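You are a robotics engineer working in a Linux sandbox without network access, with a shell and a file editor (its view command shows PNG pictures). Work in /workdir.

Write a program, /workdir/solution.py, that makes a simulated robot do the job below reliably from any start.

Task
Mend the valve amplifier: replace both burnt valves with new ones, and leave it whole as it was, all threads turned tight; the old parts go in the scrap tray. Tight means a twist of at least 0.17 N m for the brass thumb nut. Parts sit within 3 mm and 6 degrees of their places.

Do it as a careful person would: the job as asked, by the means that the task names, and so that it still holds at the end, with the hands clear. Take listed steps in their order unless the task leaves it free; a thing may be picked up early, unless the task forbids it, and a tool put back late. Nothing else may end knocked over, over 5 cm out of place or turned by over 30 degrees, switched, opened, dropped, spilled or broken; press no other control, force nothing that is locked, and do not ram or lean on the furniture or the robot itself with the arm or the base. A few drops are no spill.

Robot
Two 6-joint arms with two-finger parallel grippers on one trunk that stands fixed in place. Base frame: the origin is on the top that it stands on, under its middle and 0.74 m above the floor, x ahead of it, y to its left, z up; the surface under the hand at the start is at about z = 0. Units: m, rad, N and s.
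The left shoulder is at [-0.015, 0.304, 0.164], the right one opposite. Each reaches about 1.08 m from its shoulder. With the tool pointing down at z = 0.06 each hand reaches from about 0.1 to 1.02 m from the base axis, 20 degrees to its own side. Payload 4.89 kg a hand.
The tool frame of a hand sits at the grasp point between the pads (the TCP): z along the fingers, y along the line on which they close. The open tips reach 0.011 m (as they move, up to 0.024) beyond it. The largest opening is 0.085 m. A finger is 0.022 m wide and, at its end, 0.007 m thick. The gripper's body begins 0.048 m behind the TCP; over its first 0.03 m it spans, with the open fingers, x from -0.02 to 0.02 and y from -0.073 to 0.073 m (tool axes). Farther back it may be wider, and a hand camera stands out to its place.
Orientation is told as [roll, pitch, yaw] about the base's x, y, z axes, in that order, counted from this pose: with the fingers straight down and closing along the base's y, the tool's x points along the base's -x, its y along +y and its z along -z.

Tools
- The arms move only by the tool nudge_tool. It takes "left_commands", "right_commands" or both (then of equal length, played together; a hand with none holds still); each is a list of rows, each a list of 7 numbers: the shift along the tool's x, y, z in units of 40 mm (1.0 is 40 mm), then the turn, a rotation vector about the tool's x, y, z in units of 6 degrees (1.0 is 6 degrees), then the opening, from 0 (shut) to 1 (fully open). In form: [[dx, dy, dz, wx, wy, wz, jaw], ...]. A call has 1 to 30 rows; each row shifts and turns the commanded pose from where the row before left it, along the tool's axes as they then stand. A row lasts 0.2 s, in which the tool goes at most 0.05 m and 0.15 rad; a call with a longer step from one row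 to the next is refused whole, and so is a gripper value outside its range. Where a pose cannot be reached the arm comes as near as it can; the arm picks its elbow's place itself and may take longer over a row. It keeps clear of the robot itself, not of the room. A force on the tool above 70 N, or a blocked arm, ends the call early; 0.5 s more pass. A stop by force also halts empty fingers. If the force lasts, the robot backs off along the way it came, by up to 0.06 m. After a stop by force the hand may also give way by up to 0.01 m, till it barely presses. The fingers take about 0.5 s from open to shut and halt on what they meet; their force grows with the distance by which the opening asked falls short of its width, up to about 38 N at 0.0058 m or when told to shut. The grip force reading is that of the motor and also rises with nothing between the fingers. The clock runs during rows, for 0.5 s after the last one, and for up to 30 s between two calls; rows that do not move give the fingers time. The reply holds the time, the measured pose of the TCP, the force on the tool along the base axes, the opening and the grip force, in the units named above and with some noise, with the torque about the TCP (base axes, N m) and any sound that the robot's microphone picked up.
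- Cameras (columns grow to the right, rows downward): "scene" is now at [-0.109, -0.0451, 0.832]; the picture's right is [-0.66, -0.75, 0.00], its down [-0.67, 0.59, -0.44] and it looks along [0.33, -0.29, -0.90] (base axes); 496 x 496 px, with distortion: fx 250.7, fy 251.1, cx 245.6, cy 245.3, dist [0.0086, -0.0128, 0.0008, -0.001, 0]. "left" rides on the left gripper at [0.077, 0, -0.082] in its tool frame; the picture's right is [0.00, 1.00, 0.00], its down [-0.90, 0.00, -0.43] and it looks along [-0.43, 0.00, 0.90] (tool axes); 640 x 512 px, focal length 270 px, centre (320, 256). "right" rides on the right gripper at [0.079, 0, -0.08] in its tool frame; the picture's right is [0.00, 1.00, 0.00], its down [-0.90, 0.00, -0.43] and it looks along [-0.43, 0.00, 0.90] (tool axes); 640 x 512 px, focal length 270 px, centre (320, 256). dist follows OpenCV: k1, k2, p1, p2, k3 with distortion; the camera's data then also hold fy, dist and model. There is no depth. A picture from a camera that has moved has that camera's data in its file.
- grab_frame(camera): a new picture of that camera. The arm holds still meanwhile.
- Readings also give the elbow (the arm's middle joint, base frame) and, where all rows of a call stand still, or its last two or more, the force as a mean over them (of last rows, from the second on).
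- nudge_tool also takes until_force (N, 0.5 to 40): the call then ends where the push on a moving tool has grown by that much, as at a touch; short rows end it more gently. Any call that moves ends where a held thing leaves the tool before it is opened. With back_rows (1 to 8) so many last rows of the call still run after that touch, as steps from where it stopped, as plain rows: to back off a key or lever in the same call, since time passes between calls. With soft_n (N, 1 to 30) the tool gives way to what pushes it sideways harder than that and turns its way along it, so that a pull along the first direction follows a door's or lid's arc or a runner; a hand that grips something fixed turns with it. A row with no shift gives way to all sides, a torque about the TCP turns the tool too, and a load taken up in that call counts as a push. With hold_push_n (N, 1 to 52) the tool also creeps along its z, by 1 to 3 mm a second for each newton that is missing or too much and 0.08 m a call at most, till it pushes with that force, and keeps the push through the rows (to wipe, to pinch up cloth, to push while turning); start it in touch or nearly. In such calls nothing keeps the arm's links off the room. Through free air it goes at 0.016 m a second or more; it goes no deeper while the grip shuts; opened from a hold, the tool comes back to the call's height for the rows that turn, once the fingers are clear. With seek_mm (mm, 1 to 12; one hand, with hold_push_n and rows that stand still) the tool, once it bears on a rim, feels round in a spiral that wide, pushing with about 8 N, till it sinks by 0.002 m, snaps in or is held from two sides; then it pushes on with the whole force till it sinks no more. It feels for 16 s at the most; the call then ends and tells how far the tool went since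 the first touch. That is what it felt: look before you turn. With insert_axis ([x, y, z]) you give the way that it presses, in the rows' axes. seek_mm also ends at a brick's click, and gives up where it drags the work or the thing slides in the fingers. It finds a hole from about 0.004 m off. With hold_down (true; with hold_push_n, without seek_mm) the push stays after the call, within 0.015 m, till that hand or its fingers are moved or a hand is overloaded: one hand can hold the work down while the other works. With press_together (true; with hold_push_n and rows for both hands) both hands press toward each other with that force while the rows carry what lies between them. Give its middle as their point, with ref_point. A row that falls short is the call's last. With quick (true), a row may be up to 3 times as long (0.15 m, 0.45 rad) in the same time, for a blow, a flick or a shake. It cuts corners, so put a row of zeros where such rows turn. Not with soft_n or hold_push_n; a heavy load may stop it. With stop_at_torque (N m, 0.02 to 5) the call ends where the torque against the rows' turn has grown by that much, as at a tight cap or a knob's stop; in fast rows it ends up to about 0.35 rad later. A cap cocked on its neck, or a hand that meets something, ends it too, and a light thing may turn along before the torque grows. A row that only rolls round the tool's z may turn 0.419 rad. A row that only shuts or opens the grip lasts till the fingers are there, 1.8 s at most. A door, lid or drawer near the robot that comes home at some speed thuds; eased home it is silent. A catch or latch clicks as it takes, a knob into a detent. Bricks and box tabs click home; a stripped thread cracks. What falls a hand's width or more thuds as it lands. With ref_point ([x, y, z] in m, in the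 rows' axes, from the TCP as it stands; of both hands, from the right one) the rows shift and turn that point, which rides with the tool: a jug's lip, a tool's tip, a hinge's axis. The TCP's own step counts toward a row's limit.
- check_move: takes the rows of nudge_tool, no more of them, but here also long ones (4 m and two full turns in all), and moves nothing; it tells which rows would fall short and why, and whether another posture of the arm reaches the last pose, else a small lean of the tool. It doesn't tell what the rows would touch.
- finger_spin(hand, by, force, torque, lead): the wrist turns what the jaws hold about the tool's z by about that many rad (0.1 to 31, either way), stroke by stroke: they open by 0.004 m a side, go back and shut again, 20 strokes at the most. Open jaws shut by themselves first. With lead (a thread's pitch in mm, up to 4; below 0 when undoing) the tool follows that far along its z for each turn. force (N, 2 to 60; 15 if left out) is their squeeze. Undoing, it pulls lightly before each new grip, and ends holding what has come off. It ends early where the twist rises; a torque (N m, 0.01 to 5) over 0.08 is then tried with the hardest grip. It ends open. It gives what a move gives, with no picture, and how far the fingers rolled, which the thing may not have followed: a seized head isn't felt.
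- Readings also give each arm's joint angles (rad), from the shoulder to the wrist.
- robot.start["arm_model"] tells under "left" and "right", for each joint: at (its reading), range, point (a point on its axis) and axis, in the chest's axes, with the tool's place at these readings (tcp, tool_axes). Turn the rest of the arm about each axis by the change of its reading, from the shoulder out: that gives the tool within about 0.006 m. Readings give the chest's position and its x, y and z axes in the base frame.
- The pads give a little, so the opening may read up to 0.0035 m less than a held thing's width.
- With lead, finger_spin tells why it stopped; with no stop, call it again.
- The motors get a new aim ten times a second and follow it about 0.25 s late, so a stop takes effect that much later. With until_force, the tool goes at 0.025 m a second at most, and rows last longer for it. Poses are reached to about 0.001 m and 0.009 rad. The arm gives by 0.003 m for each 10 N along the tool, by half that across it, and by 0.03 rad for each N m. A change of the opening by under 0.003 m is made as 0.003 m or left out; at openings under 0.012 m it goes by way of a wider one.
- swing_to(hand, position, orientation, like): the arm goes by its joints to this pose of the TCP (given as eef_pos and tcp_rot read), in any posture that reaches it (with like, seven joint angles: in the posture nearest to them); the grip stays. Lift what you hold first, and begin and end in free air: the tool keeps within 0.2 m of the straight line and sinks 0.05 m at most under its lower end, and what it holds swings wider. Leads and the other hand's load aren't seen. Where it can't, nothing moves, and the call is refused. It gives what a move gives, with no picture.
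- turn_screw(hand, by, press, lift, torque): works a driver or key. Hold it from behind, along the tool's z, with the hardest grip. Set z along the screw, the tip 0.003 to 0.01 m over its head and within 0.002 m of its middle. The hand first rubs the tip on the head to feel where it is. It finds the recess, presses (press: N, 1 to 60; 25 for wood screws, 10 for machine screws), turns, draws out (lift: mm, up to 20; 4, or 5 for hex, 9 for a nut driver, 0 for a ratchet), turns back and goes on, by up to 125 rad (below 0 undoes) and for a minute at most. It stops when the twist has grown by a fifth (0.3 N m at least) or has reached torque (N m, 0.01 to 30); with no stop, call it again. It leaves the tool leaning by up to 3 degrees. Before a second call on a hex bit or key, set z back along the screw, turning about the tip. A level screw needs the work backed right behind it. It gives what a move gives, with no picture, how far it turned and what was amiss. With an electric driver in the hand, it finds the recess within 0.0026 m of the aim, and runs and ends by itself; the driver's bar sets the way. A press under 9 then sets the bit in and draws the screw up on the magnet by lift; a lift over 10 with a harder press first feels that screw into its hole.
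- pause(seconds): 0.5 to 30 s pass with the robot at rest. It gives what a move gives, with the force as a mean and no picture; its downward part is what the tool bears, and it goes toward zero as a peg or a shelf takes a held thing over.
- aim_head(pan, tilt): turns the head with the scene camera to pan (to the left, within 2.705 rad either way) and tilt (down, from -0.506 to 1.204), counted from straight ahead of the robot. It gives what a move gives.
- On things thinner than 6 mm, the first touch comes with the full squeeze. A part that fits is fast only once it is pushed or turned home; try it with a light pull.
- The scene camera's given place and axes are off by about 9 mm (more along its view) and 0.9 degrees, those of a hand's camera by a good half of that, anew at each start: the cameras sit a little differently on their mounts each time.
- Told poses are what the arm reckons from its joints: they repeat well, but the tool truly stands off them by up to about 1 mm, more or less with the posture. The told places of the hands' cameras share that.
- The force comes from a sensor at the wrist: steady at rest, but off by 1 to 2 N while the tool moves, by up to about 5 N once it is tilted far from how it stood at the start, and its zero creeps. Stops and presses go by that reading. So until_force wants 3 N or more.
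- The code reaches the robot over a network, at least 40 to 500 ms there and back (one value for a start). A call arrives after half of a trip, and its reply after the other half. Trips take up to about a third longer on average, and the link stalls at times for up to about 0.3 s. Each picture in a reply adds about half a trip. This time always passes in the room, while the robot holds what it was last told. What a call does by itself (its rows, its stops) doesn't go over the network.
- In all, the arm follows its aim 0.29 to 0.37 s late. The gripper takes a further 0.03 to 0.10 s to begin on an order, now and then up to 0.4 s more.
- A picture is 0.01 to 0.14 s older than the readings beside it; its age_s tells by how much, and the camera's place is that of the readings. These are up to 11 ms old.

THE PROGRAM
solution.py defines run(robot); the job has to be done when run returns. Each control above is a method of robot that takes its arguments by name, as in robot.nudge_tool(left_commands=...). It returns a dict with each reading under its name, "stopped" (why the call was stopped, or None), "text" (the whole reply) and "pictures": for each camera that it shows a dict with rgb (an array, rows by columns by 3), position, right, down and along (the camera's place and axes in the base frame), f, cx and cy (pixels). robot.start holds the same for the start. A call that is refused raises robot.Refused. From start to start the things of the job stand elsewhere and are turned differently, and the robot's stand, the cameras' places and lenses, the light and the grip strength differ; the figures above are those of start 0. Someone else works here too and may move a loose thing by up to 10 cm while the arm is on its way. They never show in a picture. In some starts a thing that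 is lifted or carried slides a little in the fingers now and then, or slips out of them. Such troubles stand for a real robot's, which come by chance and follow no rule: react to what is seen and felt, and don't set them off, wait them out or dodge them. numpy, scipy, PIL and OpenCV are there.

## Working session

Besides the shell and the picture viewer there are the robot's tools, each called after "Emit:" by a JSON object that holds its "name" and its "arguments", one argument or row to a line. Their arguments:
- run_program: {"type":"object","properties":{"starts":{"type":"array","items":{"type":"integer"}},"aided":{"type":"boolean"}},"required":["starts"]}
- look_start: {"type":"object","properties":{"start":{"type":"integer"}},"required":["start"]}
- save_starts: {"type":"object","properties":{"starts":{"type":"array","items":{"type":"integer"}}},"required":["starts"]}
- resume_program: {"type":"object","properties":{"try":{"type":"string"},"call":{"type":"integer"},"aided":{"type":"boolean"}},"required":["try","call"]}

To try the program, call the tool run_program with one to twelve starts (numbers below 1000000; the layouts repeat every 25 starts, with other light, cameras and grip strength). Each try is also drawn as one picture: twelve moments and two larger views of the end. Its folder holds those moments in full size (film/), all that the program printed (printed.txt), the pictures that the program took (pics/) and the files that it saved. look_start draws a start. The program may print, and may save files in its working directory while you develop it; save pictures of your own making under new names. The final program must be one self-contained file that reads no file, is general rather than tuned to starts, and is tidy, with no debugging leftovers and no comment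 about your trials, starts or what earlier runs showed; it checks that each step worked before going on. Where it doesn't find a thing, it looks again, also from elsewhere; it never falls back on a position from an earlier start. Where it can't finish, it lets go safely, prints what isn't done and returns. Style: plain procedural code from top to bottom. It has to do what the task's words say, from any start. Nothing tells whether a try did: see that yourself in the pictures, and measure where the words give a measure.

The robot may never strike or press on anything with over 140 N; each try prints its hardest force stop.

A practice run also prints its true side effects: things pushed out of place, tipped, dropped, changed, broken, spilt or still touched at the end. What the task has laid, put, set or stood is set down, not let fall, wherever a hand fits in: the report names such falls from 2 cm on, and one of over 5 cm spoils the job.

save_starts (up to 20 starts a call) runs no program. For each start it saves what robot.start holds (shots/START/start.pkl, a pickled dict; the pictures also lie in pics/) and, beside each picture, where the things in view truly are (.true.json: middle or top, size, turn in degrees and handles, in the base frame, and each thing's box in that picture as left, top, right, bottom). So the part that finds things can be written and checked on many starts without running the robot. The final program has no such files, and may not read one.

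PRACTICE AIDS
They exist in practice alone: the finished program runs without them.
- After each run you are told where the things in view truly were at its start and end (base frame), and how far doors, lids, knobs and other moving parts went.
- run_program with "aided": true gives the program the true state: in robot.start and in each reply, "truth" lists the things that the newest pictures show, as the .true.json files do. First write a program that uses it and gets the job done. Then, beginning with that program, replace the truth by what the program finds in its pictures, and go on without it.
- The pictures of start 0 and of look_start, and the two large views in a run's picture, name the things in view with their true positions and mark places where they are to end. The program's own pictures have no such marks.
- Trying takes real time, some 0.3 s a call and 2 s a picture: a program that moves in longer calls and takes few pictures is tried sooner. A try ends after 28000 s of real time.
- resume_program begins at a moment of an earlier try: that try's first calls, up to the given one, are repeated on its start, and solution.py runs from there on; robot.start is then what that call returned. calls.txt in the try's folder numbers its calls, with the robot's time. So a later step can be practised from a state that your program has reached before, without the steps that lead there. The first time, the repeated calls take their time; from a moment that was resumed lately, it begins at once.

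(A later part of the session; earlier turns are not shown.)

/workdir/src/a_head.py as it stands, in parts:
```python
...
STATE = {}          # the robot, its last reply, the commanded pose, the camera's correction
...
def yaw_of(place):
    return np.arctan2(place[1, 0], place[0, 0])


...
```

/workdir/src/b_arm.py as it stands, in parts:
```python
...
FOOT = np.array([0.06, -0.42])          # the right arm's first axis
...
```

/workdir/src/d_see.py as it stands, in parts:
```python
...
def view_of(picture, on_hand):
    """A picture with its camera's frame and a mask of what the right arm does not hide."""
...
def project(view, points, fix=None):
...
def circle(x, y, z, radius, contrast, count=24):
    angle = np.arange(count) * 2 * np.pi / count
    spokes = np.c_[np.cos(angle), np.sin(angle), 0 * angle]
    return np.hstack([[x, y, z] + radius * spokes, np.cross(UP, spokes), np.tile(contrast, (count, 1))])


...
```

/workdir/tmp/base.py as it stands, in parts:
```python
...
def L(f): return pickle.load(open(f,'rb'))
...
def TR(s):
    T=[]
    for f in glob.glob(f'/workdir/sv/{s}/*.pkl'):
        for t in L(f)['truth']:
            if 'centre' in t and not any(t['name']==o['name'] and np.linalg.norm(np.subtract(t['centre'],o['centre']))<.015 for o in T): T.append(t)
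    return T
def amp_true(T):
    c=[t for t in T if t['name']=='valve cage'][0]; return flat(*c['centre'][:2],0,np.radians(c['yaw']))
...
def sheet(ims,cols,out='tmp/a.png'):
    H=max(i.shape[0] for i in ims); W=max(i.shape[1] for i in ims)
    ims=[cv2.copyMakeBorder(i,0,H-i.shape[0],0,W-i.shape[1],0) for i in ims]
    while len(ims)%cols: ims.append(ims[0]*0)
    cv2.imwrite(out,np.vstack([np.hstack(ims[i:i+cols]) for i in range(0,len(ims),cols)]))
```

```bash
cd /workdir; cat src/d_see.py src/e_things.py; cat src/dev.py tmp/base.py
```

```text
# ---------------------------------------------------------------- seeing

def view_of(picture, on_hand):
    """A picture with its camera's frame and a mask of what the right arm does not hide."""
    axes = Rotation.from_matrix(np.column_stack([picture["right"], picture["down"], picture["along"]]))
    rgb = np.float32(picture["rgb"])
    view = {"told": frame(picture["position"], axes.as_matrix()), "on_hand": on_hand, "rgb": rgb,
            "open": np.ones(rgb.shape[:2], np.float32), "dist": picture.get("dist"),
            "focus": np.array([picture["f"], picture.get("fy", picture["f"])]),
            "middle": np.array([picture["cx"], picture["cy"]]) - 0.5}
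    tools, links, radii, _ = arm_balls(np.delete(reading("joint angles"), 2))
    hand = hand_balls(float(reading("finger_gap")))[10:]
    centres = np.vstack([links[0, :40], apply(tools[0], hand[:, :3])]) - camera_of(view)[:3, 3]
    radii = np.r_[radii[:40] - 0.005, hand[:, 3] + 0.002]
    depth = rays_of(view) @ centres.T
    return masked(view, np.any((depth > 0) & (np.sum(centres ** 2, 1) - depth ** 2 < radii ** 2), 2))


def camera_of(view, fix=None):
    return view["told"] @ (STATE["fix"] if fix is None else fix) if view["on_hand"] else view["told"]


def rays_of(view):
    """Directions of sight on a coarse grid over the picture."""
    rows, columns = view["open"].shape
    rays = np.dstack(np.meshgrid(np.arange(1.5, columns, 4), np.arange(1.5, rows, 4)))
    rays = np.dstack([(rays - view["middle"]) / view["focus"], np.ones(rays.shape[:2])])
    return rays / np.linalg.norm(rays, axis=2, keepdims=True) @ camera_of(view)[:3, :3].T


def masked(view, hidden):
    shown = cv2.resize(np.float32(~hidden), view["open"].shape[::-1], interpolation=cv2.INTER_NEAREST)
    return {**view, "open": view["open"] * shown}


def without(view, things):
    """The view with these things masked out."""
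    eye = camera_of(view)[:3, 3]
    far = eye + 2 * rays_of(view)
    for place, boxes in things:
        view = masked(view, behind(eye, far, place, [bounds + [[-0.003], [0.003]] for bounds in boxes]))
    return view


def project(view, points, fix=None):
    local = apply(inverse(camera_of(view, fix)), points)
    ray = local[..., :2] / np.maximum(local[..., 2:], 1e-3)
    if view["dist"] is not None:
        square = np.minimum(np.sum(ray ** 2, -1, keepdims=True), 3)
        ray = ray * (1 + view["dist"][0] * square + view["dist"][1] * square ** 2)
    return ray * view["focus"] + view["middle"]


def sample(image, pixels):
    """The image at these pixels; 0 outside."""
    flat_list = np.float32(pixels).reshape(-1, 2)
    padded = np.pad(flat_list, ((0, -len(flat_list) % 1024), (0, 0))).reshape(-1, 1024, 2)
    values = cv2.remap(image, padded, None, cv2.INTER_LINEAR)
    return values.reshape(-1, *image.shape[2:])[:len(flat_list)].reshape(pixels.shape[:-1] + image.shape[2:])


def behind(eye, points, place, boxes):
    """Which of the points a thing's boxes hide from an eye."""
    start, ends = apply(inverse(place), eye), apply(inverse(place), points)
    way = ends - start + 1e-9
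    hidden = np.zeros(points.shape[:-1], bool)
    for low, high in boxes:
        a, b = (low + 0.0005 - start) / way, (high - 0.0005 - start) / way
        hidden |= np.minimum(a, b).max(-1) < np.minimum(np.maximum(a, b).min(-1), 1)
    return hidden


def in_sight(view, points, things):
    seen = sample(view["open"], project(view, points)) > 0.99
    for place, boxes in things:
        seen &= ~behind(camera_of(view)[:3, 3], points, place, boxes)
    return seen


def patch(x, y, z, colour):
    """Rows (x, y, z, r, g, b) of a colour pattern."""
    return [(a, b, z, *colour) for a in np.atleast_1d(x) for b in np.atleast_1d(y)]


def likeness(view, pattern, spots):
    """How well the picture matches a pattern laid at each (x, y, yaw), from -1 to 1.

    What is brighter than the pattern's colours is cut down to them, which takes out glare.
    """
    pattern = np.array(pattern)
    ground = spots[:, :1] + 1j * spots[:, 1:2] + np.exp(1j * spots[:, 2:]) * (pattern[:, 0] + 1j * pattern[:, 1])
    pixels = project(view, np.dstack([ground.real, ground.imag, 0 * ground.real + pattern[:, 2]]))
    weight = np.float32(sample(view["open"], pixels) > 0.99)[..., None]
    count = weight.sum(1, keepdims=True) + 1e-6
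    labs = [cv2.cvtColor(np.float32(rgb / 255), cv2.COLOR_RGB2Lab) for rgb in
            (np.minimum(sample(view["rgb"], pixels), pattern[:, 3:].max(0)), pattern[None, :, 3:])]
    seen, wanted = [weight * (lab - (weight * lab).sum(1, keepdims=True) / count) for lab in labs]
    product, mine, theirs = [np.sum(a * b, (1, 2)) for a, b in ((seen, wanted), (seen, seen), (wanted, wanted))]
    strength = np.sqrt(np.maximum(mine, 0.5 * theirs) * theirs) + 1e-6
    return product / strength * np.minimum(count.ravel() / len(pattern) + 0.2, 1)


def search(view, pattern, area, step, yaws, wanted=1):
    """The best matches of a pattern within area (x0, x1, y0, y1), as (likeness, frame)."""
    spots = np.array(np.meshgrid(np.arange(*area[:2], step), np.arange(*area[2:], step), yaws)).reshape(3, -1).T
    spots = spots[sample(view["open"], project(view, spots * [1, 1, 0] + UP * pattern[0][2])) > 0]
    if not len(spots):
        return []
    scores = np.concatenate([likeness(view, pattern, part) for part in np.array_split(spots, len(spots) // 8000 + 1)])
    steps = np.array([step, step, np.ptp(yaws) / len(yaws)])
    around = np.array(np.meshgrid(*[np.linspace(-1, 1, 5)] * 3)).reshape(3, -1).T * steps
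    matches = []
    for _ in range(wanted + 2):
        spot = spots[scores.argmax()]
        scores[np.linalg.norm(spots[:, :2] - spot[:2], axis=1) < 0.025] = -1
        for scale in (0.8, 0.4, 0.2):
            near = likeness(view, pattern, spot + around * scale)
            spot = spot + around[near.argmax()] * scale
        if all(np.linalg.norm(place[:2, 3] - spot[:2]) > 0.025 for _, place in matches):
            matches.append((near.max(), flat(spot[0], spot[1], 0, spot[2])))
    return sorted(matches, key=lambda match: -match[0])[:wanted]


def edge(start, end, count, contrast):
    """Rows (point, direction, colour step from its right side to its left) along a straight edge."""
    points = np.linspace(start, end, count + 2)[1:-1]
    return np.hstack([points, np.tile([*np.subtract(end, start), *contrast], (count, 1))])


def rectangle(x0, x1, y0, y1, z, contrast, spacing=0.005):
    ends = np.array([[x0, y0, z], [x1, y0, z], [x1, y1, z], [x0, y1, z], [x0, y0, z]])
    return np.vstack([edge(a, b, int(np.linalg.norm(b - a) / spacing), contrast) for a, b in zip(ends, ends[1:])])


def circle(x, y, z, radius, contrast, count=24):
    angle = np.arange(count) * 2 * np.pi / count
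    spokes = np.c_[np.cos(angle), np.sin(angle), 0 * angle]
    return np.hstack([[x, y, z] + radius * spokes, np.cross(UP, spokes), np.tile(contrast, (count, 1))])


def edges_at(place, edges):
    return np.hstack([apply(place, edges[:, :3]), edges[:, 3:6] @ place[:3, :3].T, edges[:, 6:]])


def find_edges(view, place, edges, reach, fix):
    """For each model edge: the pixel where the picture has it, its normal and its strength."""
    pixels = project(view, apply(place, edges[:, :3]), fix)
    along = project(view, apply(place, edges[:, :3] + 1e-4 * edges[:, 3:6]), fix) - pixels
    along /= np.linalg.norm(along, axis=1, keepdims=True) + 1e-12
    normal = along[:, ::-1] * [1, -1]
    offsets = np.arange(-reach - 1.5, reach + 1.6, 0.5)
    line = pixels[:, None] + normal[:, None] * offsets[:, None]
    colours = sum(sample(view["rgb"], line + side * along[:, None]) for side in (-1.2, 0, 1.2)) / 3
    contrast = edges[:, 6:9] / np.linalg.norm(edges[:, 6:9], axis=1, keepdims=True)
    slope = np.einsum("ijk,ik->ij", colours[:, 4:] - colours[:, :-4], contrast)
    offsets = offsets[2:-2]
    peak = (np.sqrt(np.maximum(slope, 0)) * np.exp(-0.5 * (offsets / reach) ** 2))[:, 1:-1].argmax(1) + 1
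    rows = np.arange(len(edges))
    for _ in range(2):
        peak = np.clip(peak + np.argmax([slope[rows, peak + side] for side in (-1, 0, 1)], 0) - 1, 1, len(offsets) - 2)
    a, b, c = (slope[rows, peak + side] for side in (-1, 0, 1))
    offset = offsets[peak] + 0.25 * np.clip((a - c) / np.minimum(a - 2 * b + c, -1e-6), -1, 1)
    return pixels + normal * offset[:, None], normal, np.where((b >= a) & (b >= c), b, 0)


def fit(views, outline, boxes, place, freedom, reaches=(8, 6, 4, 3, 2, 2), others=(), calibrate=False):
    """Move a thing's frame till its edges lie on those in the pictures.

    outline gives the edges for an eye in the thing's frame; freedom is how far the thing may be off
    along and about its own axes. With calibrate, the hand camera's mounting is fitted too.
    Returns the frame and the share of the visible edges that were found where they belong.
    """
    scale = np.r_[freedom, np.array([0.005, 0.005, 0.005, 0.01, 0.01, 0.01]) * calibrate]
    free = np.flatnonzero(scale)
    change = np.zeros(12)

    def frames(values):
        return place @ frame(values[:3], values[3:6]), STATE["fix"] @ frame(values[6:9], values[9:])

    def misses(values):
        now, fix = frames(values)
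        return np.concatenate([np.sum((project(view, apply(now, points), fix) - pixels) * normal, 1)
                               for view, points, pixels, normal, _ in found])

    for reach in reaches:
        now, fix = frames(change)
        found = []
        for view in views:
            edges = outline(apply(inverse(now), camera_of(view, fix)[:3, 3]))
            edges = edges[in_sight(view, apply(now, edges[:, :3]), [(now, boxes), *others])]
            if len(edges):
                found.append((view, edges[:, :3], *find_edges(view, now, edges, reach, fix)))
        if not found:
            return place, 0.0
        trust = np.clip((np.concatenate([item[4] for item in found]) - 8) / 25, 0, 1)
        for _ in range(3):
            miss = misses(change)
            slopes = np.array([misses(change + 1e-3 * scale * np.eye(12)[i]) - miss for i in free]).T * 1e3
            weighted = slopes.T * trust / (1 + (miss / (0.25 * reach)) ** 2)
            change[free] -= scale[free] * np.linalg.solve(weighted @ slopes + np.eye(len(free)),
                                                          weighted @ miss + change[free] / scale[free])
    miss = misses(change)
    now, STATE["fix"] = frames(change)
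    STATE["dev"] = (found, miss, trust)
    return now, np.sum((np.abs(miss) < 1.3) & (trust > 0.1)) / max(len(trust), 20)


GRID = np.dstack(np.meshgrid(np.arange(-0.1, 0.6, 0.004), np.arange(-1.2, 0.5, 0.004), 0.0))


def bare_wood(view):
    """Which cells of the bench a view shows, and which of those show plain wood."""
    rgb = cv2.GaussianBlur(view["rgb"], (0, 0), 1.0) + 1
    red, green, blue = rgb.transpose(2, 0, 1)
    warm = (red > 1.15 * green) & (green > 1.4 * blue) & (red > 110)
    usual = np.median(rgb[warm], axis=0) if warm.any() else np.array(WOOD)
    tint = green / red - usual[1] / usual[0]
    glare = (red > 0.95 * usual[0]) & (tint > 0)
    wood = glare | (red > 0.42 * usual[0]) & (np.abs(tint) < 0.1) & (blue < 0.85 * green)
    steep = cv2.morphologyEx(np.log(green), cv2.MORPH_GRADIENT, np.ones((3, 3))) > 0.22
    pixels = project(view, GRID)
    shown = sample(view["open"], pixels) > 0.99
    return shown, shown & (sample(np.float32(wood & ~steep), pixels) > 0.5)


def map_bench(views):
    """Note how far each cell of the bench is from odds and ends, and from anything not seen to be free."""
    shown, wood = np.any([bare_wood(without(view, THINGS.values())) for view in views], axis=0)
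    wood = cv2.medianBlur(np.uint8(wood), 3) > 0
    known = np.zeros_like(shown)
    for place, boxes in THINGS.values():
        known |= box_distance(GRID + 0.003 * UP, place, boxes) < 0.03
    for name, free in (("clutter", wood | known), ("unsure", wood)):
        STATE[name] = cv2.distanceTransform(np.uint8(free), cv2.DIST_L2, 5) * 0.004


def bench_distance(name, points):
    return sample(STATE[name], (points[..., :2] - GRID[0, 0, :2]) / 0.004)


# ---------------------------------------------------------------- the things of the job
#
# A kind of thing has: boxes that contain it, a colour pattern to find it by (with the step and the
# least likeness of that search), its edges for an eye, and the width that the jaws close on.
# Each frame lies under the thing's middle, with x along its length.

WOOD, RED, BLACK, GREY = (182, 135, 70), (105, 65, 55), (62, 57, 50), (140, 130, 115)
BRASS, YELLOW, BLUE, GREEN = (215, 160, 45), (150, 120, 50), (85, 100, 135), (75, 125, 65)
BROWN, WHITE, SOOT, ORANGE = (85, 48, 20), (170, 155, 135), (42, 36, 32), (205, 115, 55)
DARKER, LIGHTER, GOLDEN = (-0.8, -1, -0.4), (1, 1, 1), (1, 0.7, 0)
STUDS, SOCKETS = (-0.078, 0.078), (-0.044, 0.0, 0.044)

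AMPLIFIER_EDGES = np.vstack(
    [rectangle(x - 0.0145, x + 0.0145, 0.065, 0.1124, 0.1065, LIGHTER, 0.004) for x in (-0.065, 0.065)]
    + [rectangle(-0.0855, 0.0855, -0.046, -0.0302, 0.055, (0.5, 1, -0.2), 0.007),
       rectangle(-0.1196, 0.1196, -0.0496, 0.1196, 0.054, DARKER, 0.012),
       circle(0, 0.091, 0.0945, 0.0117, (-0.6, 0.2, 1), 12)])
AMPLIFIER = {
    "boxes": [box(-0.119, 0.119, -0.049, 0.119, 0, 0.053), box(0.07, 0.1, -0.065, -0.049, 0.01, 0.042),
              box(-0.1, -0.03, 0.066, 0.112, 0.05, 0.105), box(0.03, 0.1, 0.066, 0.112, 0.05, 0.105),
              box(-0.011, 0.011, 0.08, 0.102, 0.05, 0.094)]
    + [box(x - 0.005, x + 0.005, -0.005, 0.005, 0.05, 0.171) for x in STUDS],
    "pattern": patch((-0.111, 0.111), (-0.035, 0.0, 0.04, 0.08, 0.11), 0.055, RED)
    + patch((-0.08, -0.04, 0.0, 0.04, 0.08), 0.052, 0.055, RED)
    + patch((-0.07, -0.035, 0.0, 0.035, 0.07), -0.038, 0.055, YELLOW)
    + patch((-0.065, 0.065), (0.074, 0.089, 0.104), 0.106, GREY)
    + patch((-0.09, -0.04, 0.04, 0.09), (0.078, 0.1), 0.104, BLACK)
    + patch((-0.004, 0.004), (0.087, 0.095), 0.095, BLUE)
    + patch((-0.132, 0.132), (-0.03, 0.03, 0.09), 0.054, WOOD)
    + patch((-0.09, -0.02, 0.05), (-0.062, 0.14), 0.054, WOOD),
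    "edges": lambda eye: AMPLIFIER_EDGES, "step": 0.012, "least": 0.45, "period": 2 * np.pi, "width": 0.07}
CLOSED_PATTERN = (AMPLIFIER["pattern"] + patch((-0.055, -0.02, 0.02, 0.055), (-0.016, 0.016), 0.159, BLACK)
                  + patch((-0.084, -0.072, 0.072, 0.084), (-0.005, 0.005), 0.172, BRASS))

CAGE = {
    "boxes": [box(-0.095, 0.095, -0.027, 0.027, 0, 0.104), box(-0.025, 0.025, -0.006, 0.006, 0.104, 0.124)],
    "pattern": patch((-0.088, -0.06, -0.03, 0.03, 0.06, 0.088), (-0.02, 0.02), 0.104, BLACK)
    + patch((-0.085, -0.03, 0.03, 0.085), (-0.036, 0.036), 0.104, WOOD) + patch((-0.104, 0.104), (-0.015, 0.015), 0.104, WOOD),
    "edges": lambda eye: rectangle(-0.095, 0.095, -0.027, 0.027, 0.104, (-1, -0.4, -0.2), 0.004),
    "step": 0.008, "least": 0.45, "period": np.pi, "width": 0.012, "grip": 0.131}

BAR = {
    "boxes": [box(-0.088, 0.088, -0.01, 0.01, 0, 0.012)],
    "pattern": patch((-0.085, -0.068, -0.035, 0.0, 0.035, 0.068, 0.085), (-0.006, 0.006), 0.012, ORANGE)
    + patch((-0.08, -0.04, 0.0, 0.04, 0.08), (-0.018, 0.018), 0.006, WOOD) + patch((-0.096, 0.096), (-0.005, 0.005), 0.006, WOOD),
    "edges": lambda eye: np.vstack([rectangle(-0.088, 0.088, -0.01, 0.01, 0.012, (1, -1, -0.6), 0.004)]
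                                   + [circle(x, 0, 0.012, 0.004, (-1, -0.4, 0), 16) for x in STUDS]),
    "step": 0.006, "least": 0.45, "period": np.pi, "width": 0.02, "grip": 0.026}

NUT = {
    "boxes": [box(-0.012, 0.012, -0.012, 0.012, 0, 0.013)],
    "pattern": [(*row[:3], *BRASS) for row in circle(0, 0, 0.013, 0.008, LIGHTER, 10)]
    + [(*row[:3], *WOOD) for row in circle(0, 0, 0.006, 0.019, LIGHTER, 10)] + 2 * patch(0, 0, 0.013, BROWN),
    "edges": lambda eye: np.vstack([circle(0, 0, 0.013, 0.0121, (1, 0.7, -1), 24), circle(0, 0, 0.013, 0.0032, DARKER, 12)]),
    "step": 0.003, "least": 0.45, "period": 0, "width": 0.025, "grip": 0.027}

TRAY = {
    "boxes": [box(-0.055, 0.055, -0.075, 0.075, 0, 0.004)]
    + [box(x - 0.002, x + 0.002, -0.075, 0.075, 0, 0.032) for x in (-0.053, 0.053)]
    + [box(-0.055, 0.055, y - 0.002, y + 0.002, 0, 0.032) for y in (-0.073, 0.073)],
    "pattern": patch((-0.048, 0.048), np.linspace(-0.068, 0.068, 5), 0.03, GREEN)
    + patch((-0.025, 0.025), (-0.068, -0.03, 0.03, 0.068), 0.03, GREEN)
    + patch((-0.064, 0.064), (-0.06, -0.02, 0.02, 0.06), 0.026, WOOD) + patch((-0.035, 0.0, 0.035), (-0.084, 0.084), 0.026, WOOD),
    "edges": None, "step": 0.01, "least": 0.62, "period": np.pi}

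HOLDER = {
    "boxes": [box(-0.03, 0.03, -0.07, 0.07, 0, 0.022)],
    "pattern": [row for y in (-0.035, 0.035) for row in patch((-0.005, 0.005), (y - 0.005, y + 0.005), 0.022, BROWN)
                + patch((-0.017, 0.017), (y - 0.012, y, y + 0.012), 0.022, WOOD) + patch(0, (y - 0.017, y + 0.017), 0.022, WOOD)],
    "edges": None, "step": 0.006, "least": 0.85, "period": np.pi}

LEAFLET_PATTERN = (patch(0, np.linspace(-0.195, 0.195, 9), 0.008, BROWN) + patch(0, np.linspace(-0.195, 0.195, 5), 0.085, BROWN)
                   + patch(-0.008, np.linspace(-0.195, 0.195, 9), 0, WOOD) + patch(0.012, np.linspace(-0.195, 0.195, 5), 0.115, WHITE))


def valve_edges(eye):
    """The outline of a valve's base and of its dome. Its frame lies at the pins' tips, z along it."""
    facing = flat(0, 0, 0, np.arctan2(eye[1], eye[0]))
    graze = np.arccos(min(0.016 / np.hypot(*eye[:2]), 1))
    x, y = 0.016 * np.cos(graze), 0.016 * np.sin(graze)
    sides = [edge((x, y, 0.014), (x, y, 0.03), 7, DARKER), edge((x, -y, 0.03), (x, -y, 0.014), 7, DARKER)]
    rim = circle(0, 0, 0.014, 0.016, DARKER, 40)
    rim = rim[rim[:, 0] > x] if eye[2] > 0.014 else rim[rim[:, 0] < x] * [1, 1, 1, -1, -1, -1, 1, 1, 1]
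    slant = frame((0, 0, 0.068), (0, np.arctan2(np.hypot(*eye[:2]), eye[2] - 0.068), 0))
    dome = edges_at(slant, circle(0, 0, 0.0012, 0.0135, DARKER, 32))
    return edges_at(facing, np.vstack([*sides, rim, dome[dome[:, 2] > 0.067]]))


VALVE_BOXES = [box(-0.007, 0.007, -0.007, 0.007, 0, 0.014), box(-0.0145, 0.0145, -0.0145, 0.0145, 0.014, 0.081)]
STANDING = {
    "boxes": VALVE_BOXES,
    "pattern": [row for z in (0.022, 0.045, 0.07) for row in patch((-0.005, 0.005), (-0.005, 0.005), z, SOOT)]
    + [(*row[:3], *WOOD) for z in (0.022, 0.068) for row in circle(0, 0, z, 0.024, LIGHTER, 8)],
    "edges": valve_edges, "step": 0.005, "least": 0.45, "period": 0, "width": 0.0285, "grip": 0.07, "glass": True}
LYING = {
    "boxes": VALVE_BOXES, "rest": frame((-0.041, 0, 0.0174), (0, np.radians(92.6), 0)),
    "pattern": patch((-0.024, -0.019, -0.014), (-0.012, -0.004, 0.004, 0.012), 0.017, SOOT)
    + patch((-0.002, 0.006, 0.014), (-0.005, 0.005), 0.016, BLACK) + patch((0.026, 0.032), (-0.007, 0.007), 0.016, SOOT)
    + patch((-0.024, -0.015), (-0.021, 0.021), 0.016, WOOD) + patch((-0.004, 0.005, 0.014, 0.032), (-0.016, 0.016), 0.016, WOOD)
    + patch((-0.038, 0.046), (-0.01, 0.01), 0.016, WOOD),
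    "edges": valve_edges, "step": 0.007, "least": 0.6, "period": 2 * np.pi, "width": 0.0285, "glass": True}

SEATS = {"cage": flat(0, 0, 0.055), "bar": flat(0, 0, 0.142),
         **{f"nut {i}": flat(x, 0, 0.159) for i, x in enumerate(STUDS)},
         **{f"valve {i}": flat(x, 0, 0.058) for i, x in enumerate(SOCKETS)}}


def put(name, place, kind=None):
    """Note where a thing is; what is mounted on the amplifier goes with it."""
    KINDS[name] = kind or KINDS[name]
    THINGS[name] = (place, KINDS[name]["boxes"])
    if name == "amplifier":
        for part, seat in MOUNTED.items():
            put(part, place @ seat)


def place_of(name):
    return THINGS[name][0]


def hold(name, grip):
    """Note that a thing is in the hand, at this frame in the tool's frame."""
    THINGS.pop(name, None)
    MOUNTED.pop(name, None)
    balls = balls_of(KINDS[name]["boxes"])
    STATE["held"] = {"name": name, "grip": grip, "balls": np.c_[apply(grip, balls[:, :3]), balls[:, 3]]}


import pickle
def dev_save(name, reply, cam):
    d = dict(reply['pictures'][cam]); d['truth'] = reply.get('truth')
    d['read'] = {k: v for k, v in STATE['reply'].items() if k not in ('pictures', 'text', 'truth')}
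    pickle.dump(d, open(name + '.pkl', 'wb'))
def snap(name, cam='right'):
    r = STATE['robot'].grab_frame(camera=cam); dev_save(name, r, cam); return r
def tr(r, *names):
    return [(t['name'], t.get('centre', t.get('top')), t.get('yaw'), t.get('tilt')) for t in (r.get('truth') or []) if any(n in t['name'] for n in names)]
def brief():
    r = STATE['reply']; h = 'right'
    ex = {k: v for k, v in r.items() if not k.startswith(('left', 'right', 'chest', 'head', 'stop')) and k not in ('text', 'pictures', 'truth', 'clock', 'arm_model')}
    return f"t={r['clock']:.1f} p={r[h+'_eef_pos']} rpy={r[h+'_tcp_rot']} F={r[h+'_contact_force']} gap={r[h+'_finger_gap']} {(r['stopped'] or '')[:100]} {ex or ''}"
import pickle,glob,os,sys,time
for f in ('a_head','b_arm','c_move','d_see','e_things'):
    if os.path.exists(f'/workdir/src/{f}.py'): exec(open(f'/workdir/src/{f}.py').read())
np.set_printoptions(precision=4,suppress=True,linewidth=200)
STATE['fix']=np.eye(4); STATE['held']=None
def L(f): return pickle.load(open(f,'rb'))
def V(f):
    d=L(f); STATE['reply']=d['read']; v=view_of(d,'scene' not in f and 'left' not in f); v['truth']=d['truth']; v['name']=f; v['tool']=measured(); v['read']=d['read']; return v
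def TR(s):
    T=[]
    for f in glob.glob(f'/workdir/sv/{s}/*.pkl'):
        for t in L(f)['truth']:
            if 'centre' in t and not any(t['name']==o['name'] and np.linalg.norm(np.subtract(t['centre'],o['centre']))<.015 for o in T): T.append(t)
    return T
def amp_true(T):
    c=[t for t in T if t['name']=='valve cage'][0]; return flat(*c['centre'][:2],0,np.radians(c['yaw']))
def show(views,sc=1,crop=None,cols=2,out='tmp/a.png',dev=True):
    ims=[]; k=0; found,miss,trust=STATE['dev']
    for v in views:
        im=cv2.resize(np.uint8(v['rgb'][:,:,::-1]*(0.6+0.4*v['open'][...,None])),None,fx=sc,fy=sc,interpolation=cv2.INTER_CUBIC); k=0
        for w,pts,px,n,st in found:
            if w is v:
                for p,nn,m,t in zip(px,n,miss[k:],trust[k:]):
                    q=(p+nn*m+.5)*sc-.5; cv2.circle(im,tuple(int(round(a*16)) for a in q),16,(0,255,0) if abs(m)<1.3 and t>.1 else (0,0,255),-1,16,4)
            k+=len(pts)
        if crop: im=im[int(crop[1]*sc):int(crop[3]*sc),int(crop[0]*sc):int(crop[2]*sc)]
        ims.append(im)
    if out is None: return ims
    sheet(ims,cols,out)
def sheet(ims,cols,out='tmp/a.png'):
    H=max(i.shape[0] for i in ims); W=max(i.shape[1] for i in ims)
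    ims=[cv2.copyMakeBorder(i,0,H-i.shape[0],0,W-i.shape[1],0) for i in ims]
    while len(ims)%cols: ims.append(ims[0]*0)
    cv2.imwrite(out,np.vstack([np.hstack(ims[i:i+cols]) for i in range(0,len(ims),cols)]))
```

```bash
cd /workdir; ls; ls src sv/17 tmp | head -120; cat src/ex7.py 2>/dev/null || tail -80 solution.py
```

```text
ex1.py
ex2.py
ex3.py
ex4.py
ex5.py
ex6.py
ex7.py
ex8.py
lib0.py
pics
runs
shots
solution.py
src
start0
sv
tmp
src:
a_head.py
b_arm.py
c_move.py
d_see.py
dev.py
e_things.py

sv/17:
cal0.pkl
cal1.pkl
cal2.pkl
cal3.pkl
calls.txt
film
film.png
first0.pkl
first1.pkl
high0.pkl
high1.pkl
high2.pkl
pics
printed.txt
scene.pkl
solution.py
sur0.pkl
sur1.pkl

tmp:
a.png
b.png
base.py
cal0.py
cal17.npy
cal_0.pkl
cal_1.pkl
cal_10.pkl
cal_11.pkl
cal_12.pkl
cal_13.pkl
cal_14.pkl
cal_15.pkl
cal_16.pkl
cal_17.pkl
cal_18.pkl
cal_19.pkl
cal_2.pkl
cal_20.pkl
cal_21.pkl
cal_22.pkl
cal_23.pkl
cal_24.pkl
cal_3.pkl
cal_4.pkl
cal_5.pkl
cal_6.pkl
cal_7.pkl
cal_8.pkl
cal_9.pkl
chk.py
m_left0.png
m_left1.png
m_left2.png
m_right0.png
m_right1.png
m_right2.png
m_scene0.png
m_scene1.png
m_scene2.png
mont.py
t.py
t1.py
t2.py
t3.py
t4.py
t5.py
t6.py
t7.py
tile.py
    return None if STATE["held"] is None else STATE["held"]["balls"]


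def travel(goal, gap=None):
    """Go to a tool frame through free air. False, with nothing moved, where there is no way."""
    joints = joints_for(goal)
    gap = STATE["gap"] if gap is None else gap
    width = max(gap, float(reading("finger_gap")))
    if joints is None or clearance(joints, width, load_balls())[0] < 0.002:
        return False
    start = joints_for(STATE["tool"])
    start = np.delete(reading("joint angles"), 2) if start is None else start
    path = find_path(start, joints, width, load_balls())
    if path is None:
        return False
    stopped = play(frames_along(path), gap)
    if stopped or apart(measured(), goal)[0] > 0.012:
        raise Trouble(f"a move through the air fell short ({stopped})")
    return True


def fold_left_arm():
    """Stand the left arm upright over its own foot, where it is out of the way."""
    start = np.delete(STATE["reply"]["left_joint angles"], 2)
    upright = np.array([start[0], 0.0, 0.45, 0.45, np.pi / 2, start[5]])
    poses = frames_along([start, upright], -1)
    for first in range(0, len(poses), 30):
        rows = rows_through(measured("left"), poses[first:first + 30], 0.085)
        STATE["reply"] = STATE["robot"].nudge_tool(left_commands=rows)
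        if STATE["reply"]["stopped"]:
            raise Trouble("the left arm could not be folded away")
    x, y, z = measured("left")[:3, 3]
    THINGS["robot"] = (np.eye(4), [box(-0.2, 0.15, 0.19, 0.8, 0, 1.1), box(-0.2, 0.045, -0.06, 0.06, 0, 1.0),
                                   box(x - 0.12, x + 0.09, y - 0.09, 0.8, z - 0.03, 1.1)])


import pickle
def dev_save(name, reply, cam):
    d = dict(reply['pictures'][cam]); d['truth'] = reply.get('truth')
    d['read'] = {k: v for k, v in STATE['reply'].items() if k not in ('pictures', 'text', 'truth')}
    pickle.dump(d, open(name + '.pkl', 'wb'))
def snap(name, cam='right'):
    r = STATE['robot'].grab_frame(camera=cam); dev_save(name, r, cam); return r
def tr(r, *names):
    return [(t['name'], t.get('centre', t.get('top')), t.get('yaw'), t.get('tilt')) for t in (r.get('truth') or []) if any(n in t['name'] for n in names)]
def brief():
    r = STATE['reply']; h = 'right'
    ex = {k: v for k, v in r.items() if not k.startswith(('left', 'right', 'chest', 'head', 'stop')) and k not in ('text', 'pictures', 'truth', 'clock', 'arm_model')}
    return f"t={r['clock']:.1f} p={r[h+'_eef_pos']} rpy={r[h+'_tcp_rot']} F={r[h+'_contact_force']} gap={r[h+'_finger_gap']} {(r['stopped'] or '')[:100]} {ex or ''}"
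CLUTTER_HEIGHT=0.035
def clutter_distance(p): return np.zeros(p.shape[:-1])
AMP_BOXES=[box(-.12,.12,-.05,.12,0,.055),box(-.098,.098,.064,.116,.055,.108),box(-.095,.095,-.027,.027,.055,.16),box(-.091,.091,-.013,.013,.16,.18)]
def run(robot):
    STATE.update(robot=robot,reply=robot.start,gap=0.085,held=None); STATE['tool']=measured()
    T={t['name']:t for t in robot.start['truth']}
    a=T['valve amplifier']; amp=flat(*a['centre'][:2],0,np.radians(a['yaw']))@flat(0,-0.028)
    THINGS['amp']=(amp,AMP_BOXES); THINGS['back']=(np.eye(4),[box(.435,2,-2,2,0,.11),box(.48,2,-2,2,0,.22),box(.53,2,-2,2,0,.38)])
    fold_left_arm()
    q=np.delete(reading('joint angles'),2); print(q, clearance(q,0.085))
    ahead=np.array([np.cos(q[0]),np.sin(q[0])]); aside=np.array([-ahead[1],ahead[0]])
    p=FOOT+0.134*aside+0.3*ahead
    for k,y in enumerate((0,-1.3)):
        ok=travel(from_above(*p,0.46,y if q[0]>-1 else y-0.0)); print('first',k,ok)
        if ok: snap(f'first{k}')
    snap('scene','scene'); 
    c=amp[:2,3]; n=0
    for k,y in enumerate((0,1.4,-1.4)):
        ok=travel(from_above(*(c+amp[:2,1]*0.05),0.44,y)); print('high',k,ok)
        if ok: snap(f'high{k}')
    for dy,z,d in((0,.25,.05),(1.57,.28,.05),(-1.57,.28,.05),(2.6,.25,.0),(-2.6,.25,.0)):
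        y=yaw_of(amp)+np.pi/2+dy; p=c+d*np.array([np.cos(y),np.sin(y)])+amp[:2,1]*0.025
        ok=travel(from_above(*p,z,y)); print('cal',n,ok)
        if ok: snap(f'cal{n}')
        n+=1
    n=0
    for dy in(0.27,-0.24):
        for x,y in((0.30,0),(0.36,0.0),(0.42,0.0)):
            ok=travel(from_above(x,c[1]+dy,0.42,y))
            if ok: snap(f'sur{n}'); break
        n+=1
```

Emit:
{"name": "look_start", "arguments": {
  "start": 0
}}

```text
clock: 0.0
left_eef_pos: [0.5579, -0.0598, 0.3583]
left_tcp_rot: [0.0, 0.0, 0.0]
left_contact_force: [0.0, 0.0, 0.0]
left_ft_torque: [0.0, 0.0, 0.0]
left_finger_gap: 0.0852
left_grip_force: 0.0
left_joint angles: [0.572, 0.464, 0.0, 0.962, 1.426, 1.571, 0.572]
left_elbow: [0.2159, 0.3107, 0.544]
right_eef_pos: [0.2521, -0.2949, 0.4206]
right_tcp_rot: [0.0, -0.007, 0.0]
right_contact_force: [0.0, 0.0, 0.0]
right_ft_torque: [0.0, 0.0, 0.0]
right_finger_gap: 0.0852
right_grip_force: 0.0
right_joint angles: [-0.047, -0.688, 0.0, 1.812, 1.133, 1.571, -0.045]
right_elbow: [-0.2091, -0.3998, 0.4929]
chest position: [-0.0, -0.0001, 0.164]
chest axes: [[1.0, 0.0, 0.0], [0.0, 1.0, 0.0], [0.0, 0.0, 1.0]]
head pan, tilt: [-0.724, 1.11]
pictures: runs/016_start0/pics/000_scene.png, runs/016_start0/pics/000_right.png, runs/016_start0/pics/000_left.png
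```

View /workdir/runs/016_start0/pics/000_right.png

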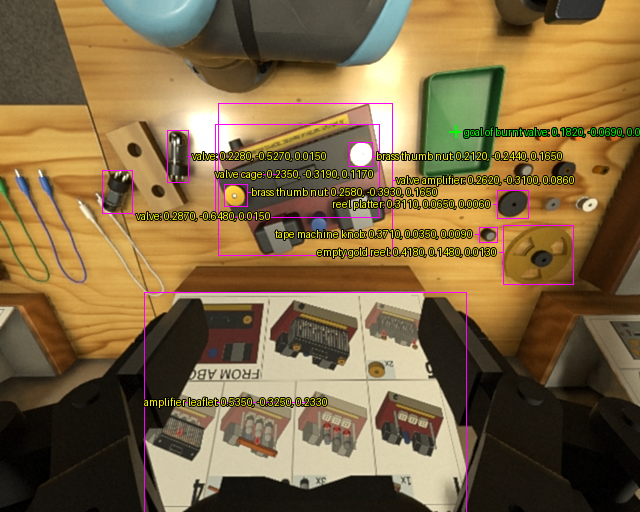

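```bash
cd /workdir; cat > tmp/lay.py <<'E'
exec(open('/workdir/tmp/base.py').read())
import matplotlib
E
python3 -c "import matplotlib; print(matplotlib.__version__)"; python3 - <<'E'
exec(open('/workdir/tmp/base.py').read())
T=TR(0)
for t in T: print(t)
for s in range(25):
    T=TR(s); a=amp_true(T)
    print(s, np.round(a[:2,3],3), round(np.degrees(yaw_of(a))), 'r',round(np.linalg.norm(a[:2,3]-FOOT),3), [ (t['name'][:6],t['centre'][:2]) for t in T if t['name'] not in ('valve cage','valve amplifier') and 'nut' not in t['name'] and t['centre'][2]<0.05])
E
```

```text
{'name': 'valve amplifier', 'centre': [0.262, -0.31, 0.086], 'size': [0.24, 0.184, 0.171], 'yaw': -73.0, 'tilt': 0, 'foot_top_z': [0.0, 0.171]}
{'name': 'valve cage', 'centre': [0.235, -0.319, 0.117], 'size': [0.19, 0.054, 0.124], 'yaw': -73.0, 'tilt': 0, 'foot_top_z': [0.055, 0.179]}
{'name': 'valve', 'centre': [0.228, -0.527, 0.015], 'size': [0.032, 0.032, 0.082], 'yaw': -108.0, 'tilt': 93, 'foot_top_z': [-0.009, 0.039]}
{'name': 'valve', 'centre': [0.287, -0.648, 0.015], 'size': [0.032, 0.032, 0.082], 'yaw': 41.0, 'tilt': 92, 'foot_top_z': [-0.005, 0.035]}
{'name': 'brass thumb nut', 'centre': [0.212, -0.244, 0.165], 'size': [0.025, 0.025, 0.013], 'yaw': -73.0, 'tilt': 0, 'foot_top_z': [0.159, 0.172]}
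{'name': 'brass thumb nut', 'centre': [0.258, -0.393, 0.165], 'size': [0.025, 0.025, 0.013], 'yaw': -73.0, 'tilt': 0, 'foot_top_z': [0.159, 0.172]}
{'name': 'amplifier leaflet', 'centre': [0.535, -0.325, 0.233], 'size': [0.42, 0.193, 0.265], 'yaw': -90.0, 'tilt': 0, 'foot_top_z': [0.1, 0.365]}
{'name': 'scrap tray', 'centre': [0.182, -0.069, 0.016], 'size': [0.11, 0.15, 0.032], 'yaw': -84.0, 'tilt': 0, 'foot_top_z': [0.0, 0.032]}
{'name': 'valve', 'centre': [0.235, -0.319, 0.099], 'size': [0.032, 0.032, 0.082], 'yaw': -73.0, 'tilt': 0, 'foot_top_z': [0.058, 0.14]}
{'name': 'burnt valve', 'centre': [0.222, -0.277, 0.099], 'size': [0.032, 0.032, 0.082], 'yaw': -73.0, 'tilt': 0, 'foot_top_z': [0.058, 0.14]}
{'name': 'burnt valve', 'centre': [0.248, -0.361, 0.099], 'size': [0.032, 0.032, 0.082], 'yaw': -73.0, 'tilt': 0, 'foot_top_z': [0.058, 0.14]}
{'name': 'valve holder', 'centre': [0.25, -0.581, 0.011], 'size': [0.06, 0.14, 0.022], 'yaw': -72.0, 'tilt': 0, 'foot_top_z': [0.0, 0.022]}
{'name': 'white mini plug', 'centre': [0.31, -0.684, 0.006], 'size': [0.012, 0.012, 0.048], 'yaw': 108.0, 'tilt': 90, 'foot_top_z': [0.0, 0.012]}
{'name': 'tape machine knob', 'centre': [0.371, 0.035, 0.009], 'size': [0.024, 0.024, 0.017], 'yaw': -90.0, 'tilt': 0, 'foot_top_z': [0.0, 0.017]}
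{'name': 'tape machine knob', 'centre': [0.251, 0.065, 0.009], 'size': [0.024, 0.024, 0.017], 'yaw': -90.0, 'tilt': 0, 'foot_top_z': [0.0, 0.017]}
{'name': 'reel platter', 'centre': [0.311, 0.065, 0.006], 'size': [0.05, 0.05, 0.012], 'yaw': -90.0, 'tilt': 0, 'foot_top_z': [0.0, 0.012]}
{'name': 'roller cap', 'centre': [0.196, 0.08, 0.006], 'size': [0.016, 0.016, 0.011], 'yaw': -90.0, 'tilt': 0, 'foot_top_z': [0.0, 0.011]}
{'name': 'reel nut', 'centre': [0.311, 0.135, 0.007], 'size': [0.025, 0.025, 0.014], 'yaw': -90.0, 'tilt': 0, 'foot_top_z': [0.0, 0.014]}
{'name': 'pinch roller', 'centre': [0.251, 0.135, 0.009], 'size': [0.029, 0.029, 0.017], 'yaw': -90.0, 'tilt': 0, 'foot_top_z': [0.0, 0.017]}
{'name': 'roller cap', 'centre': [0.196, 0.14, 0.006], 'size': [0.016, 0.016, 0.011], 'yaw': -90.0, 'tilt': 0, 'foot_top_z': [0.0, 0.011]}
0 [ 0.235 -0.319] -73 r 0.202 [('valve', [0.228, -0.527]), ('valve', [0.287, -0.648]), ('scrap ', [0.182, -0.069]), ('valve ', [0.25, -0.581]), ('white ', [0.31, -0.684]), ('tape m', [0.371, 0.035]), ('tape m', [0.251, 0.065]), ('reel p', [0.311, 0.065]), ('roller', [0.196, 0.08]), ('pinch ', [0.251, 0.135]), ('roller', [0.196, 0.14])]
1 [ 0.195 -0.652] -85 r 0.268 [('valve', [0.303, -0.885]), ('valve', [0.406, -0.836]), ('valve ', [0.296, -0.83]), ('white ', [0.321, -0.945]), ('white ', [0.321, -0.985]), ('blue m', [0.321, -1.025]), ('white ', [0.439, -0.965]), ('blue m', [0.321, -1.065]), ('scrap ', [0.225, -0.337])]
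2 [ 0.206 -0.673] -52 r 0.292 [('valve', [0.185, -0.892]), ('valve', [0.396, -0.874]), ('valve ', [0.283, -0.893]), ('white ', [0.271, -0.995]), ('white ', [0.271, -1.035]), ('white ', [0.389, -1.015]), ('blue m', [0.271, -1.075]), ('scrap ', [0.308, -0.366]), ('tape m', [0.371, -0.265]), ('tape m', [0.251, -0.235]), ('reel p', [0.311, -0.235])]
3 [ 0.19  -0.142] -86 r 0.307 [('valve', [0.347, -0.324]), ('valve', [0.168, -0.304]), ('valve ', [0.296, -0.43]), ('white ', [0.321, -0.545]), ('scrap ', [0.292, 0.073]), ('tape m', [0.301, 0.215]), ('roller', [0.246, 0.23]), ('tape m', [0.421, 0.185]), ('reel p', [0.361, 0.215]), ('empty ', [0.468, 0.298])]
4 [ 0.212 -0.189] -85 r 0.277 [('valve', [0.42, -0.339]), ('valve', [0.418, -0.276]), ('valve ', [0.296, -0.43]), ('white ', [0.439, -0.565]), ('white ', [0.321, -0.545]), ('scrap ', [0.176, 0.046]), ('tape m', [0.301, 0.215]), ('tape m', [0.421, 0.185]), ('reel p', [0.361, 0.215])]
5 [ 0.236 -0.631] -48 r 0.275 [('valve', [0.405, -0.847]), ('valve', [0.278, -0.916]), ('valve ', [0.296, -0.83]), ('white ', [0.321, -0.945]), ('white ', [0.321, -0.985]), ('blue m', [0.321, -1.025]), ('scrap ', [0.281, -0.325]), ('white ', [0.439, -0.965]), ('tape m', [0.301, -0.185])]
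6 [ 0.189 -0.19 ] -97 r 0.264 [('valve', [0.402, -0.283]), ('valve', [0.28, -0.393]), ('valve ', [0.296, -0.48]), ('scrap ', [0.275, 0.039]), ('tape m', [0.301, 0.165]), ('roller', [0.246, 0.18]), ('tape m', [0.421, 0.135]), ('reel p', [0.361, 0.165]), ('empty ', [0.468, 0.248])]
7 [ 0.205 -0.183] -78 r 0.278 [('valve', [0.362, -0.352]), ('valve', [0.188, -0.408]), ('valve ', [0.276, -0.446]), ('scrap ', [0.238, 0.095]), ('white ', [0.321, -0.545]), ('tape m', [0.301, 0.215]), ('tape m', [0.421, 0.185]), ('reel p', [0.361, 0.215])]
8 [ 0.188 -0.229] -65 r 0.23 [('valve', [0.249, -0.484]), ('valve', [0.422, -0.176]), ('valve ', [0.26, -0.427]), ('white ', [0.321, -0.545]), ('white ', [0.321, -0.585]), ('scrap ', [0.369, 0.06]), ('tape m', [0.421, 0.185]), ('reel p', [0.361, 0.215])]
9 [ 0.195 -0.203] -105 r 0.256 [('valve', [0.42, -0.343]), ('valve', [0.423, -0.285]), ('valve ', [0.296, -0.43]), ('white ', [0.321, -0.545]), ('white ', [0.321, -0.585]), ('scrap ', [0.393, 0.058]), ('tape m', [0.421, 0.185]), ('reel p', [0.361, 0.215]), ('tape m', [0.301, 0.215])]
10 [ 0.208 -0.204] -97 r 0.262 [('valve', [0.342, -0.397]), ('valve', [0.426, -0.303]), ('valve ', [0.252, -0.406]), ('white ', [0.321, -0.545]), ('white ', [0.321, -0.585]), ('scrap ', [0.388, 0.057]), ('tape m', [0.421, 0.185]), ('reel p', [0.361, 0.215])]
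11 [ 0.286 -0.375] -42 r 0.23 [('valve', [0.27, -0.536]), ('valve', [0.178, -0.678]), ('valve ', [0.296, -0.63]), ('scrap ', [0.28, -0.117]), ('white ', [0.321, -0.745]), ('tape m', [0.421, -0.015]), ('tape m', [0.301, 0.015]), ('reel p', [0.361, 0.015]), ('roller', [0.246, 0.03])]
12 [ 0.281 -0.166] -108 r 0.337 [('valve', [0.358, -0.48]), ('valve', [0.242, -0.353]), ('valve ', [0.296, -0.43]), ('white ', [0.321, -0.545]), ('scrap ', [0.181, 0.064]), ('tape m', [0.421, 0.185]), ('tape m', [0.301, 0.215]), ('reel p', [0.361, 0.215])]
13 [ 0.248 -0.368] -68 r 0.195 [('valve', [0.369, -0.622]), ('valve', [0.116, -0.606]), ('valve ', [0.309, -0.566]), ('scrap ', [0.159, -0.083]), ('tape m', [0.371, 0.035]), ('reel p', [0.311, 0.065]), ('tape m', [0.251, 0.065])]
14 [ 0.326 -0.533] -92 r 0.289 [('valve', [0.151, -0.759]), ('valve', [0.328, -0.795]), ('valve ', [0.267, -0.724]), ('white ', [0.321, -0.845]), ('white ', [0.321, -0.885]), ('blue m', [0.321, -0.925]), ('white ', [0.439, -0.865]), ('scrap ', [0.298, -0.283]), ('tape m', [0.301, -0.085])]
15 [ 0.238 -0.27 ] -59 r 0.233 [('valve', [0.23, -0.567]), ('valve', [0.339, -0.474]), ('valve ', [0.246, -0.48]), ('white ', [0.299, -0.596]), ('white ', [0.417, -0.613]), ('scrap ', [0.345, 0.028]), ('white ', [0.3, -0.636]), ('tape m', [0.371, 0.135]), ('reel p', [0.311, 0.165]), ('tape m', [0.251, 0.165])]
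16 [ 0.225 -0.613] -79 r 0.254 [('valve', [0.422, -0.755]), ('valve', [0.256, -0.875]), ('valve ', [0.212, -0.808]), ('white ', [0.321, -0.945]), ('white ', [0.321, -0.985]), ('blue m', [0.321, -1.025]), ('scrap ', [0.307, -0.352]), ('tape m', [0.301, -0.185]), ('reel p', [0.361, -0.185]), ('tape m', [0.421, -0.215])]
17 [ 0.274 -0.165] -105 r 0.333 [('valve', [0.437, -0.38]), ('valve', [0.195, -0.384]), ('valve ', [0.35, -0.432]), ('white ', [0.321, -0.545]), ('scrap ', [0.309, 0.068]), ('tape m', [0.421, 0.185]), ('tape m', [0.301, 0.215]), ('reel p', [0.361, 0.215])]
18 [ 0.218 -0.201] -77 r 0.27 [('valve', [0.285, -0.385]), ('valve', [0.231, -0.356]), ('valve ', [0.246, -0.48]), ('white ', [0.389, -0.615]), ('white ', [0.271, -0.595]), ('white ', [0.271, -0.635]), ('scrap ', [0.358, 0.027]), ('tape m', [0.371, 0.135]), ('tape m', [0.251, 0.165]), ('reel p', [0.311, 0.165]), ('roller', [0.196, 0.18])]
19 [ 0.283 -0.349] -57 r 0.234 [('valve', [0.169, -0.587]), ('valve', [0.259, -0.595]), ('valve ', [0.296, -0.53]), ('white ', [0.321, -0.645]), ('scrap ', [0.395, -0.071]), ('white ', [0.439, -0.665]), ('white ', [0.321, -0.685])]
20 [ 0.258 -0.301] -69 r 0.231 [('valve', [0.309, -0.598]), ('valve', [0.17, -0.484]), ('valve ', [0.366, -0.512]), ('white ', [0.321, -0.645]), ('scrap ', [0.328, -0.023]), ('white ', [0.321, -0.685]), ('tape m', [0.421, 0.085]), ('tape m', [0.301, 0.115]), ('reel p', [0.361, 0.115]), ('roller', [0.246, 0.13])]
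21 [ 0.192 -0.185] -84 r 0.27 [('valve', [0.415, -0.285]), ('valve', [0.415, -0.506]), ('valve ', [0.337, -0.434]), ('scrap ', [0.256, 0.076]), ('white ', [0.321, -0.545]), ('tape m', [0.301, 0.215]), ('tape m', [0.421, 0.185]), ('reel p', [0.361, 0.215])]
22 [ 0.214 -0.18 ] -55 r 0.285 [('valve', [0.375, -0.487]), ('valve', [0.201, -0.372]), ('valve ', [0.384, -0.41]), ('white ', [0.321, -0.545]), ('white ', [0.321, -0.585]), ('scrap ', [0.29, 0.097]), ('tape m', [0.301, 0.215]), ('tape m', [0.421, 0.185]), ('reel p', [0.361, 0.215]), ('roller', [0.246, 0.23])]
23 [ 0.289 -0.485] -113 r 0.238 [('valve', [0.33, -0.78]), ('valve', [0.154, -0.658]), ('valve ', [0.427, -0.727]), ('white ', [0.321, -0.845]), ('white ', [0.321, -0.885]), ('scrap ', [0.399, -0.217]), ('white ', [0.439, -0.865]), ('tape m', [0.421, -0.115]), ('tape m', [0.301, -0.085]), ('reel p', [0.361, -0.085]), ('roller', [0.246, -0.07])]
24 [ 0.22  -0.288] -70 r 0.207 [('valve', [0.423, -0.513]), ('valve', [0.147, -0.557]), ('valve ', [0.219, -0.487]), ('scrap ', [0.253, -0.036]), ('tape m', [0.421, 0.085]), ('tape m', [0.301, 0.115]), ('white ', [0.321, -0.645]), ('reel p', [0.361, 0.115]), ('roller', [0.246, 0.13])]Traceback (most recent call last):
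  File "<string>", line 1, in <module>
    import matplotlib; print(matplotlib.__version__)
    ^^^^^^^^^^^^^^^^^
ModuleNotFoundError: No module named 'matplotlib'
```

```bash
cd /workdir; python3 - <<'E'
exec(open('/workdir/tmp/base.py').read())
ims=[]
for s in (1,5,16,3,0,14):
    d=L(f'shots/{s}/start.pkl')
    print(s,d['left_joint angles'],d['left_eef_pos'],d['head pan, tilt'] if 'head pan, tilt' in d else '')
    im=np.uint8(d['pictures']['scene']['rgb'])[:,:,::-1].copy()
    STATE['reply']=d
    v=view_of(d['pictures']['scene'],False)
    for p in [(0.2,y,0) for y in (-0.1,0,0.1,0.2,0.3,0.4)]+[(0.4,y,0) for y in (-0.1,0,0.1,0.2,0.3,0.4)]:
        q=project(v,np.array(p)); cv2.circle(im,(int(q[0]),int(q[1])),3,(0,0,255),-1)
    ims.append(im)
sheet(ims,3)
m=d['arm_model']['left']
print({k:(v if k!='joints' else '') for k,v in m.items()} if isinstance(m,dict) else m)
E
```

```text
1 [0.576, 0.232, 0.0, 1.138, 1.37, 1.571, 0.576] [0.4747, -0.0091, 0.4136] [-0.805, 0.859]
5 [0.75, 0.225, 0.0, 1.019, 1.246, 1.571, 0.749] [0.3835, -0.0635, 0.462] [-0.777, 1.033]
16 [0.675, 0.347, 0.0, 1.045, 1.395, 1.569, 0.675] [0.4686, -0.0787, 0.3913] [-1.028, 0.848]
3 [0.644, 0.319, 0.0, 1.019, 1.34, 1.571, 0.644] [0.4713, -0.0564, 0.4157] [-0.284, 1.133]
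0 [0.572, 0.464, 0.0, 0.962, 1.426, 1.571, 0.572] [0.5579, -0.0598, 0.3583] [-0.724, 1.11]
14 [0.627, 0.293, 0.0, 1.063, 1.358, 1.571, 0.627] [0.4727, -0.044, 0.4117] [-1.016, 0.887]
{'at': [0.62622, 0.29409, 0.0, 1.06343, 1.35734, 1.57097, 0.62727], 'range': [[-2.96706, 2.96706], [-1.65806, 1.95477], [0.0, 0.0], [0.03491, 2.86234], [-1.15192, 4.76475], [-2.96706, 2.96706], [-3.05433, 3.05433]], 'point': [[0.06, 0.42, 0.0], [-0.0209, 0.3082, 0.0], [-0.0209, 0.3082, 0.0], [0.1557, 0.3422, 0.4068], [0.4661, 0.1176, 0.4898], [0.3917, 0.0147, 0.4898], [0.4727, -0.0439, 0.3898]], 'axis': [[0.0, 0.0, -1.0], [0.5861, 0.8103, 0.0], [0.0, 0.0, 0.0], [0.5861, 0.8103, 0.0], [-0.5861, -0.8103, 0.0], [0.8103, -0.5861, -0.0001], [0.0, -0.0002, 1.0]], 'slides': [False, False, False, False, False, False, False], 'tcp': [0.4727, -0.0438, 0.2477], 'tool_axes': [[-1.0, -0.0011, 0.0], [-0.0011, 1.0, 0.0002], [0.0, 0.0002, -1.0]]}
```

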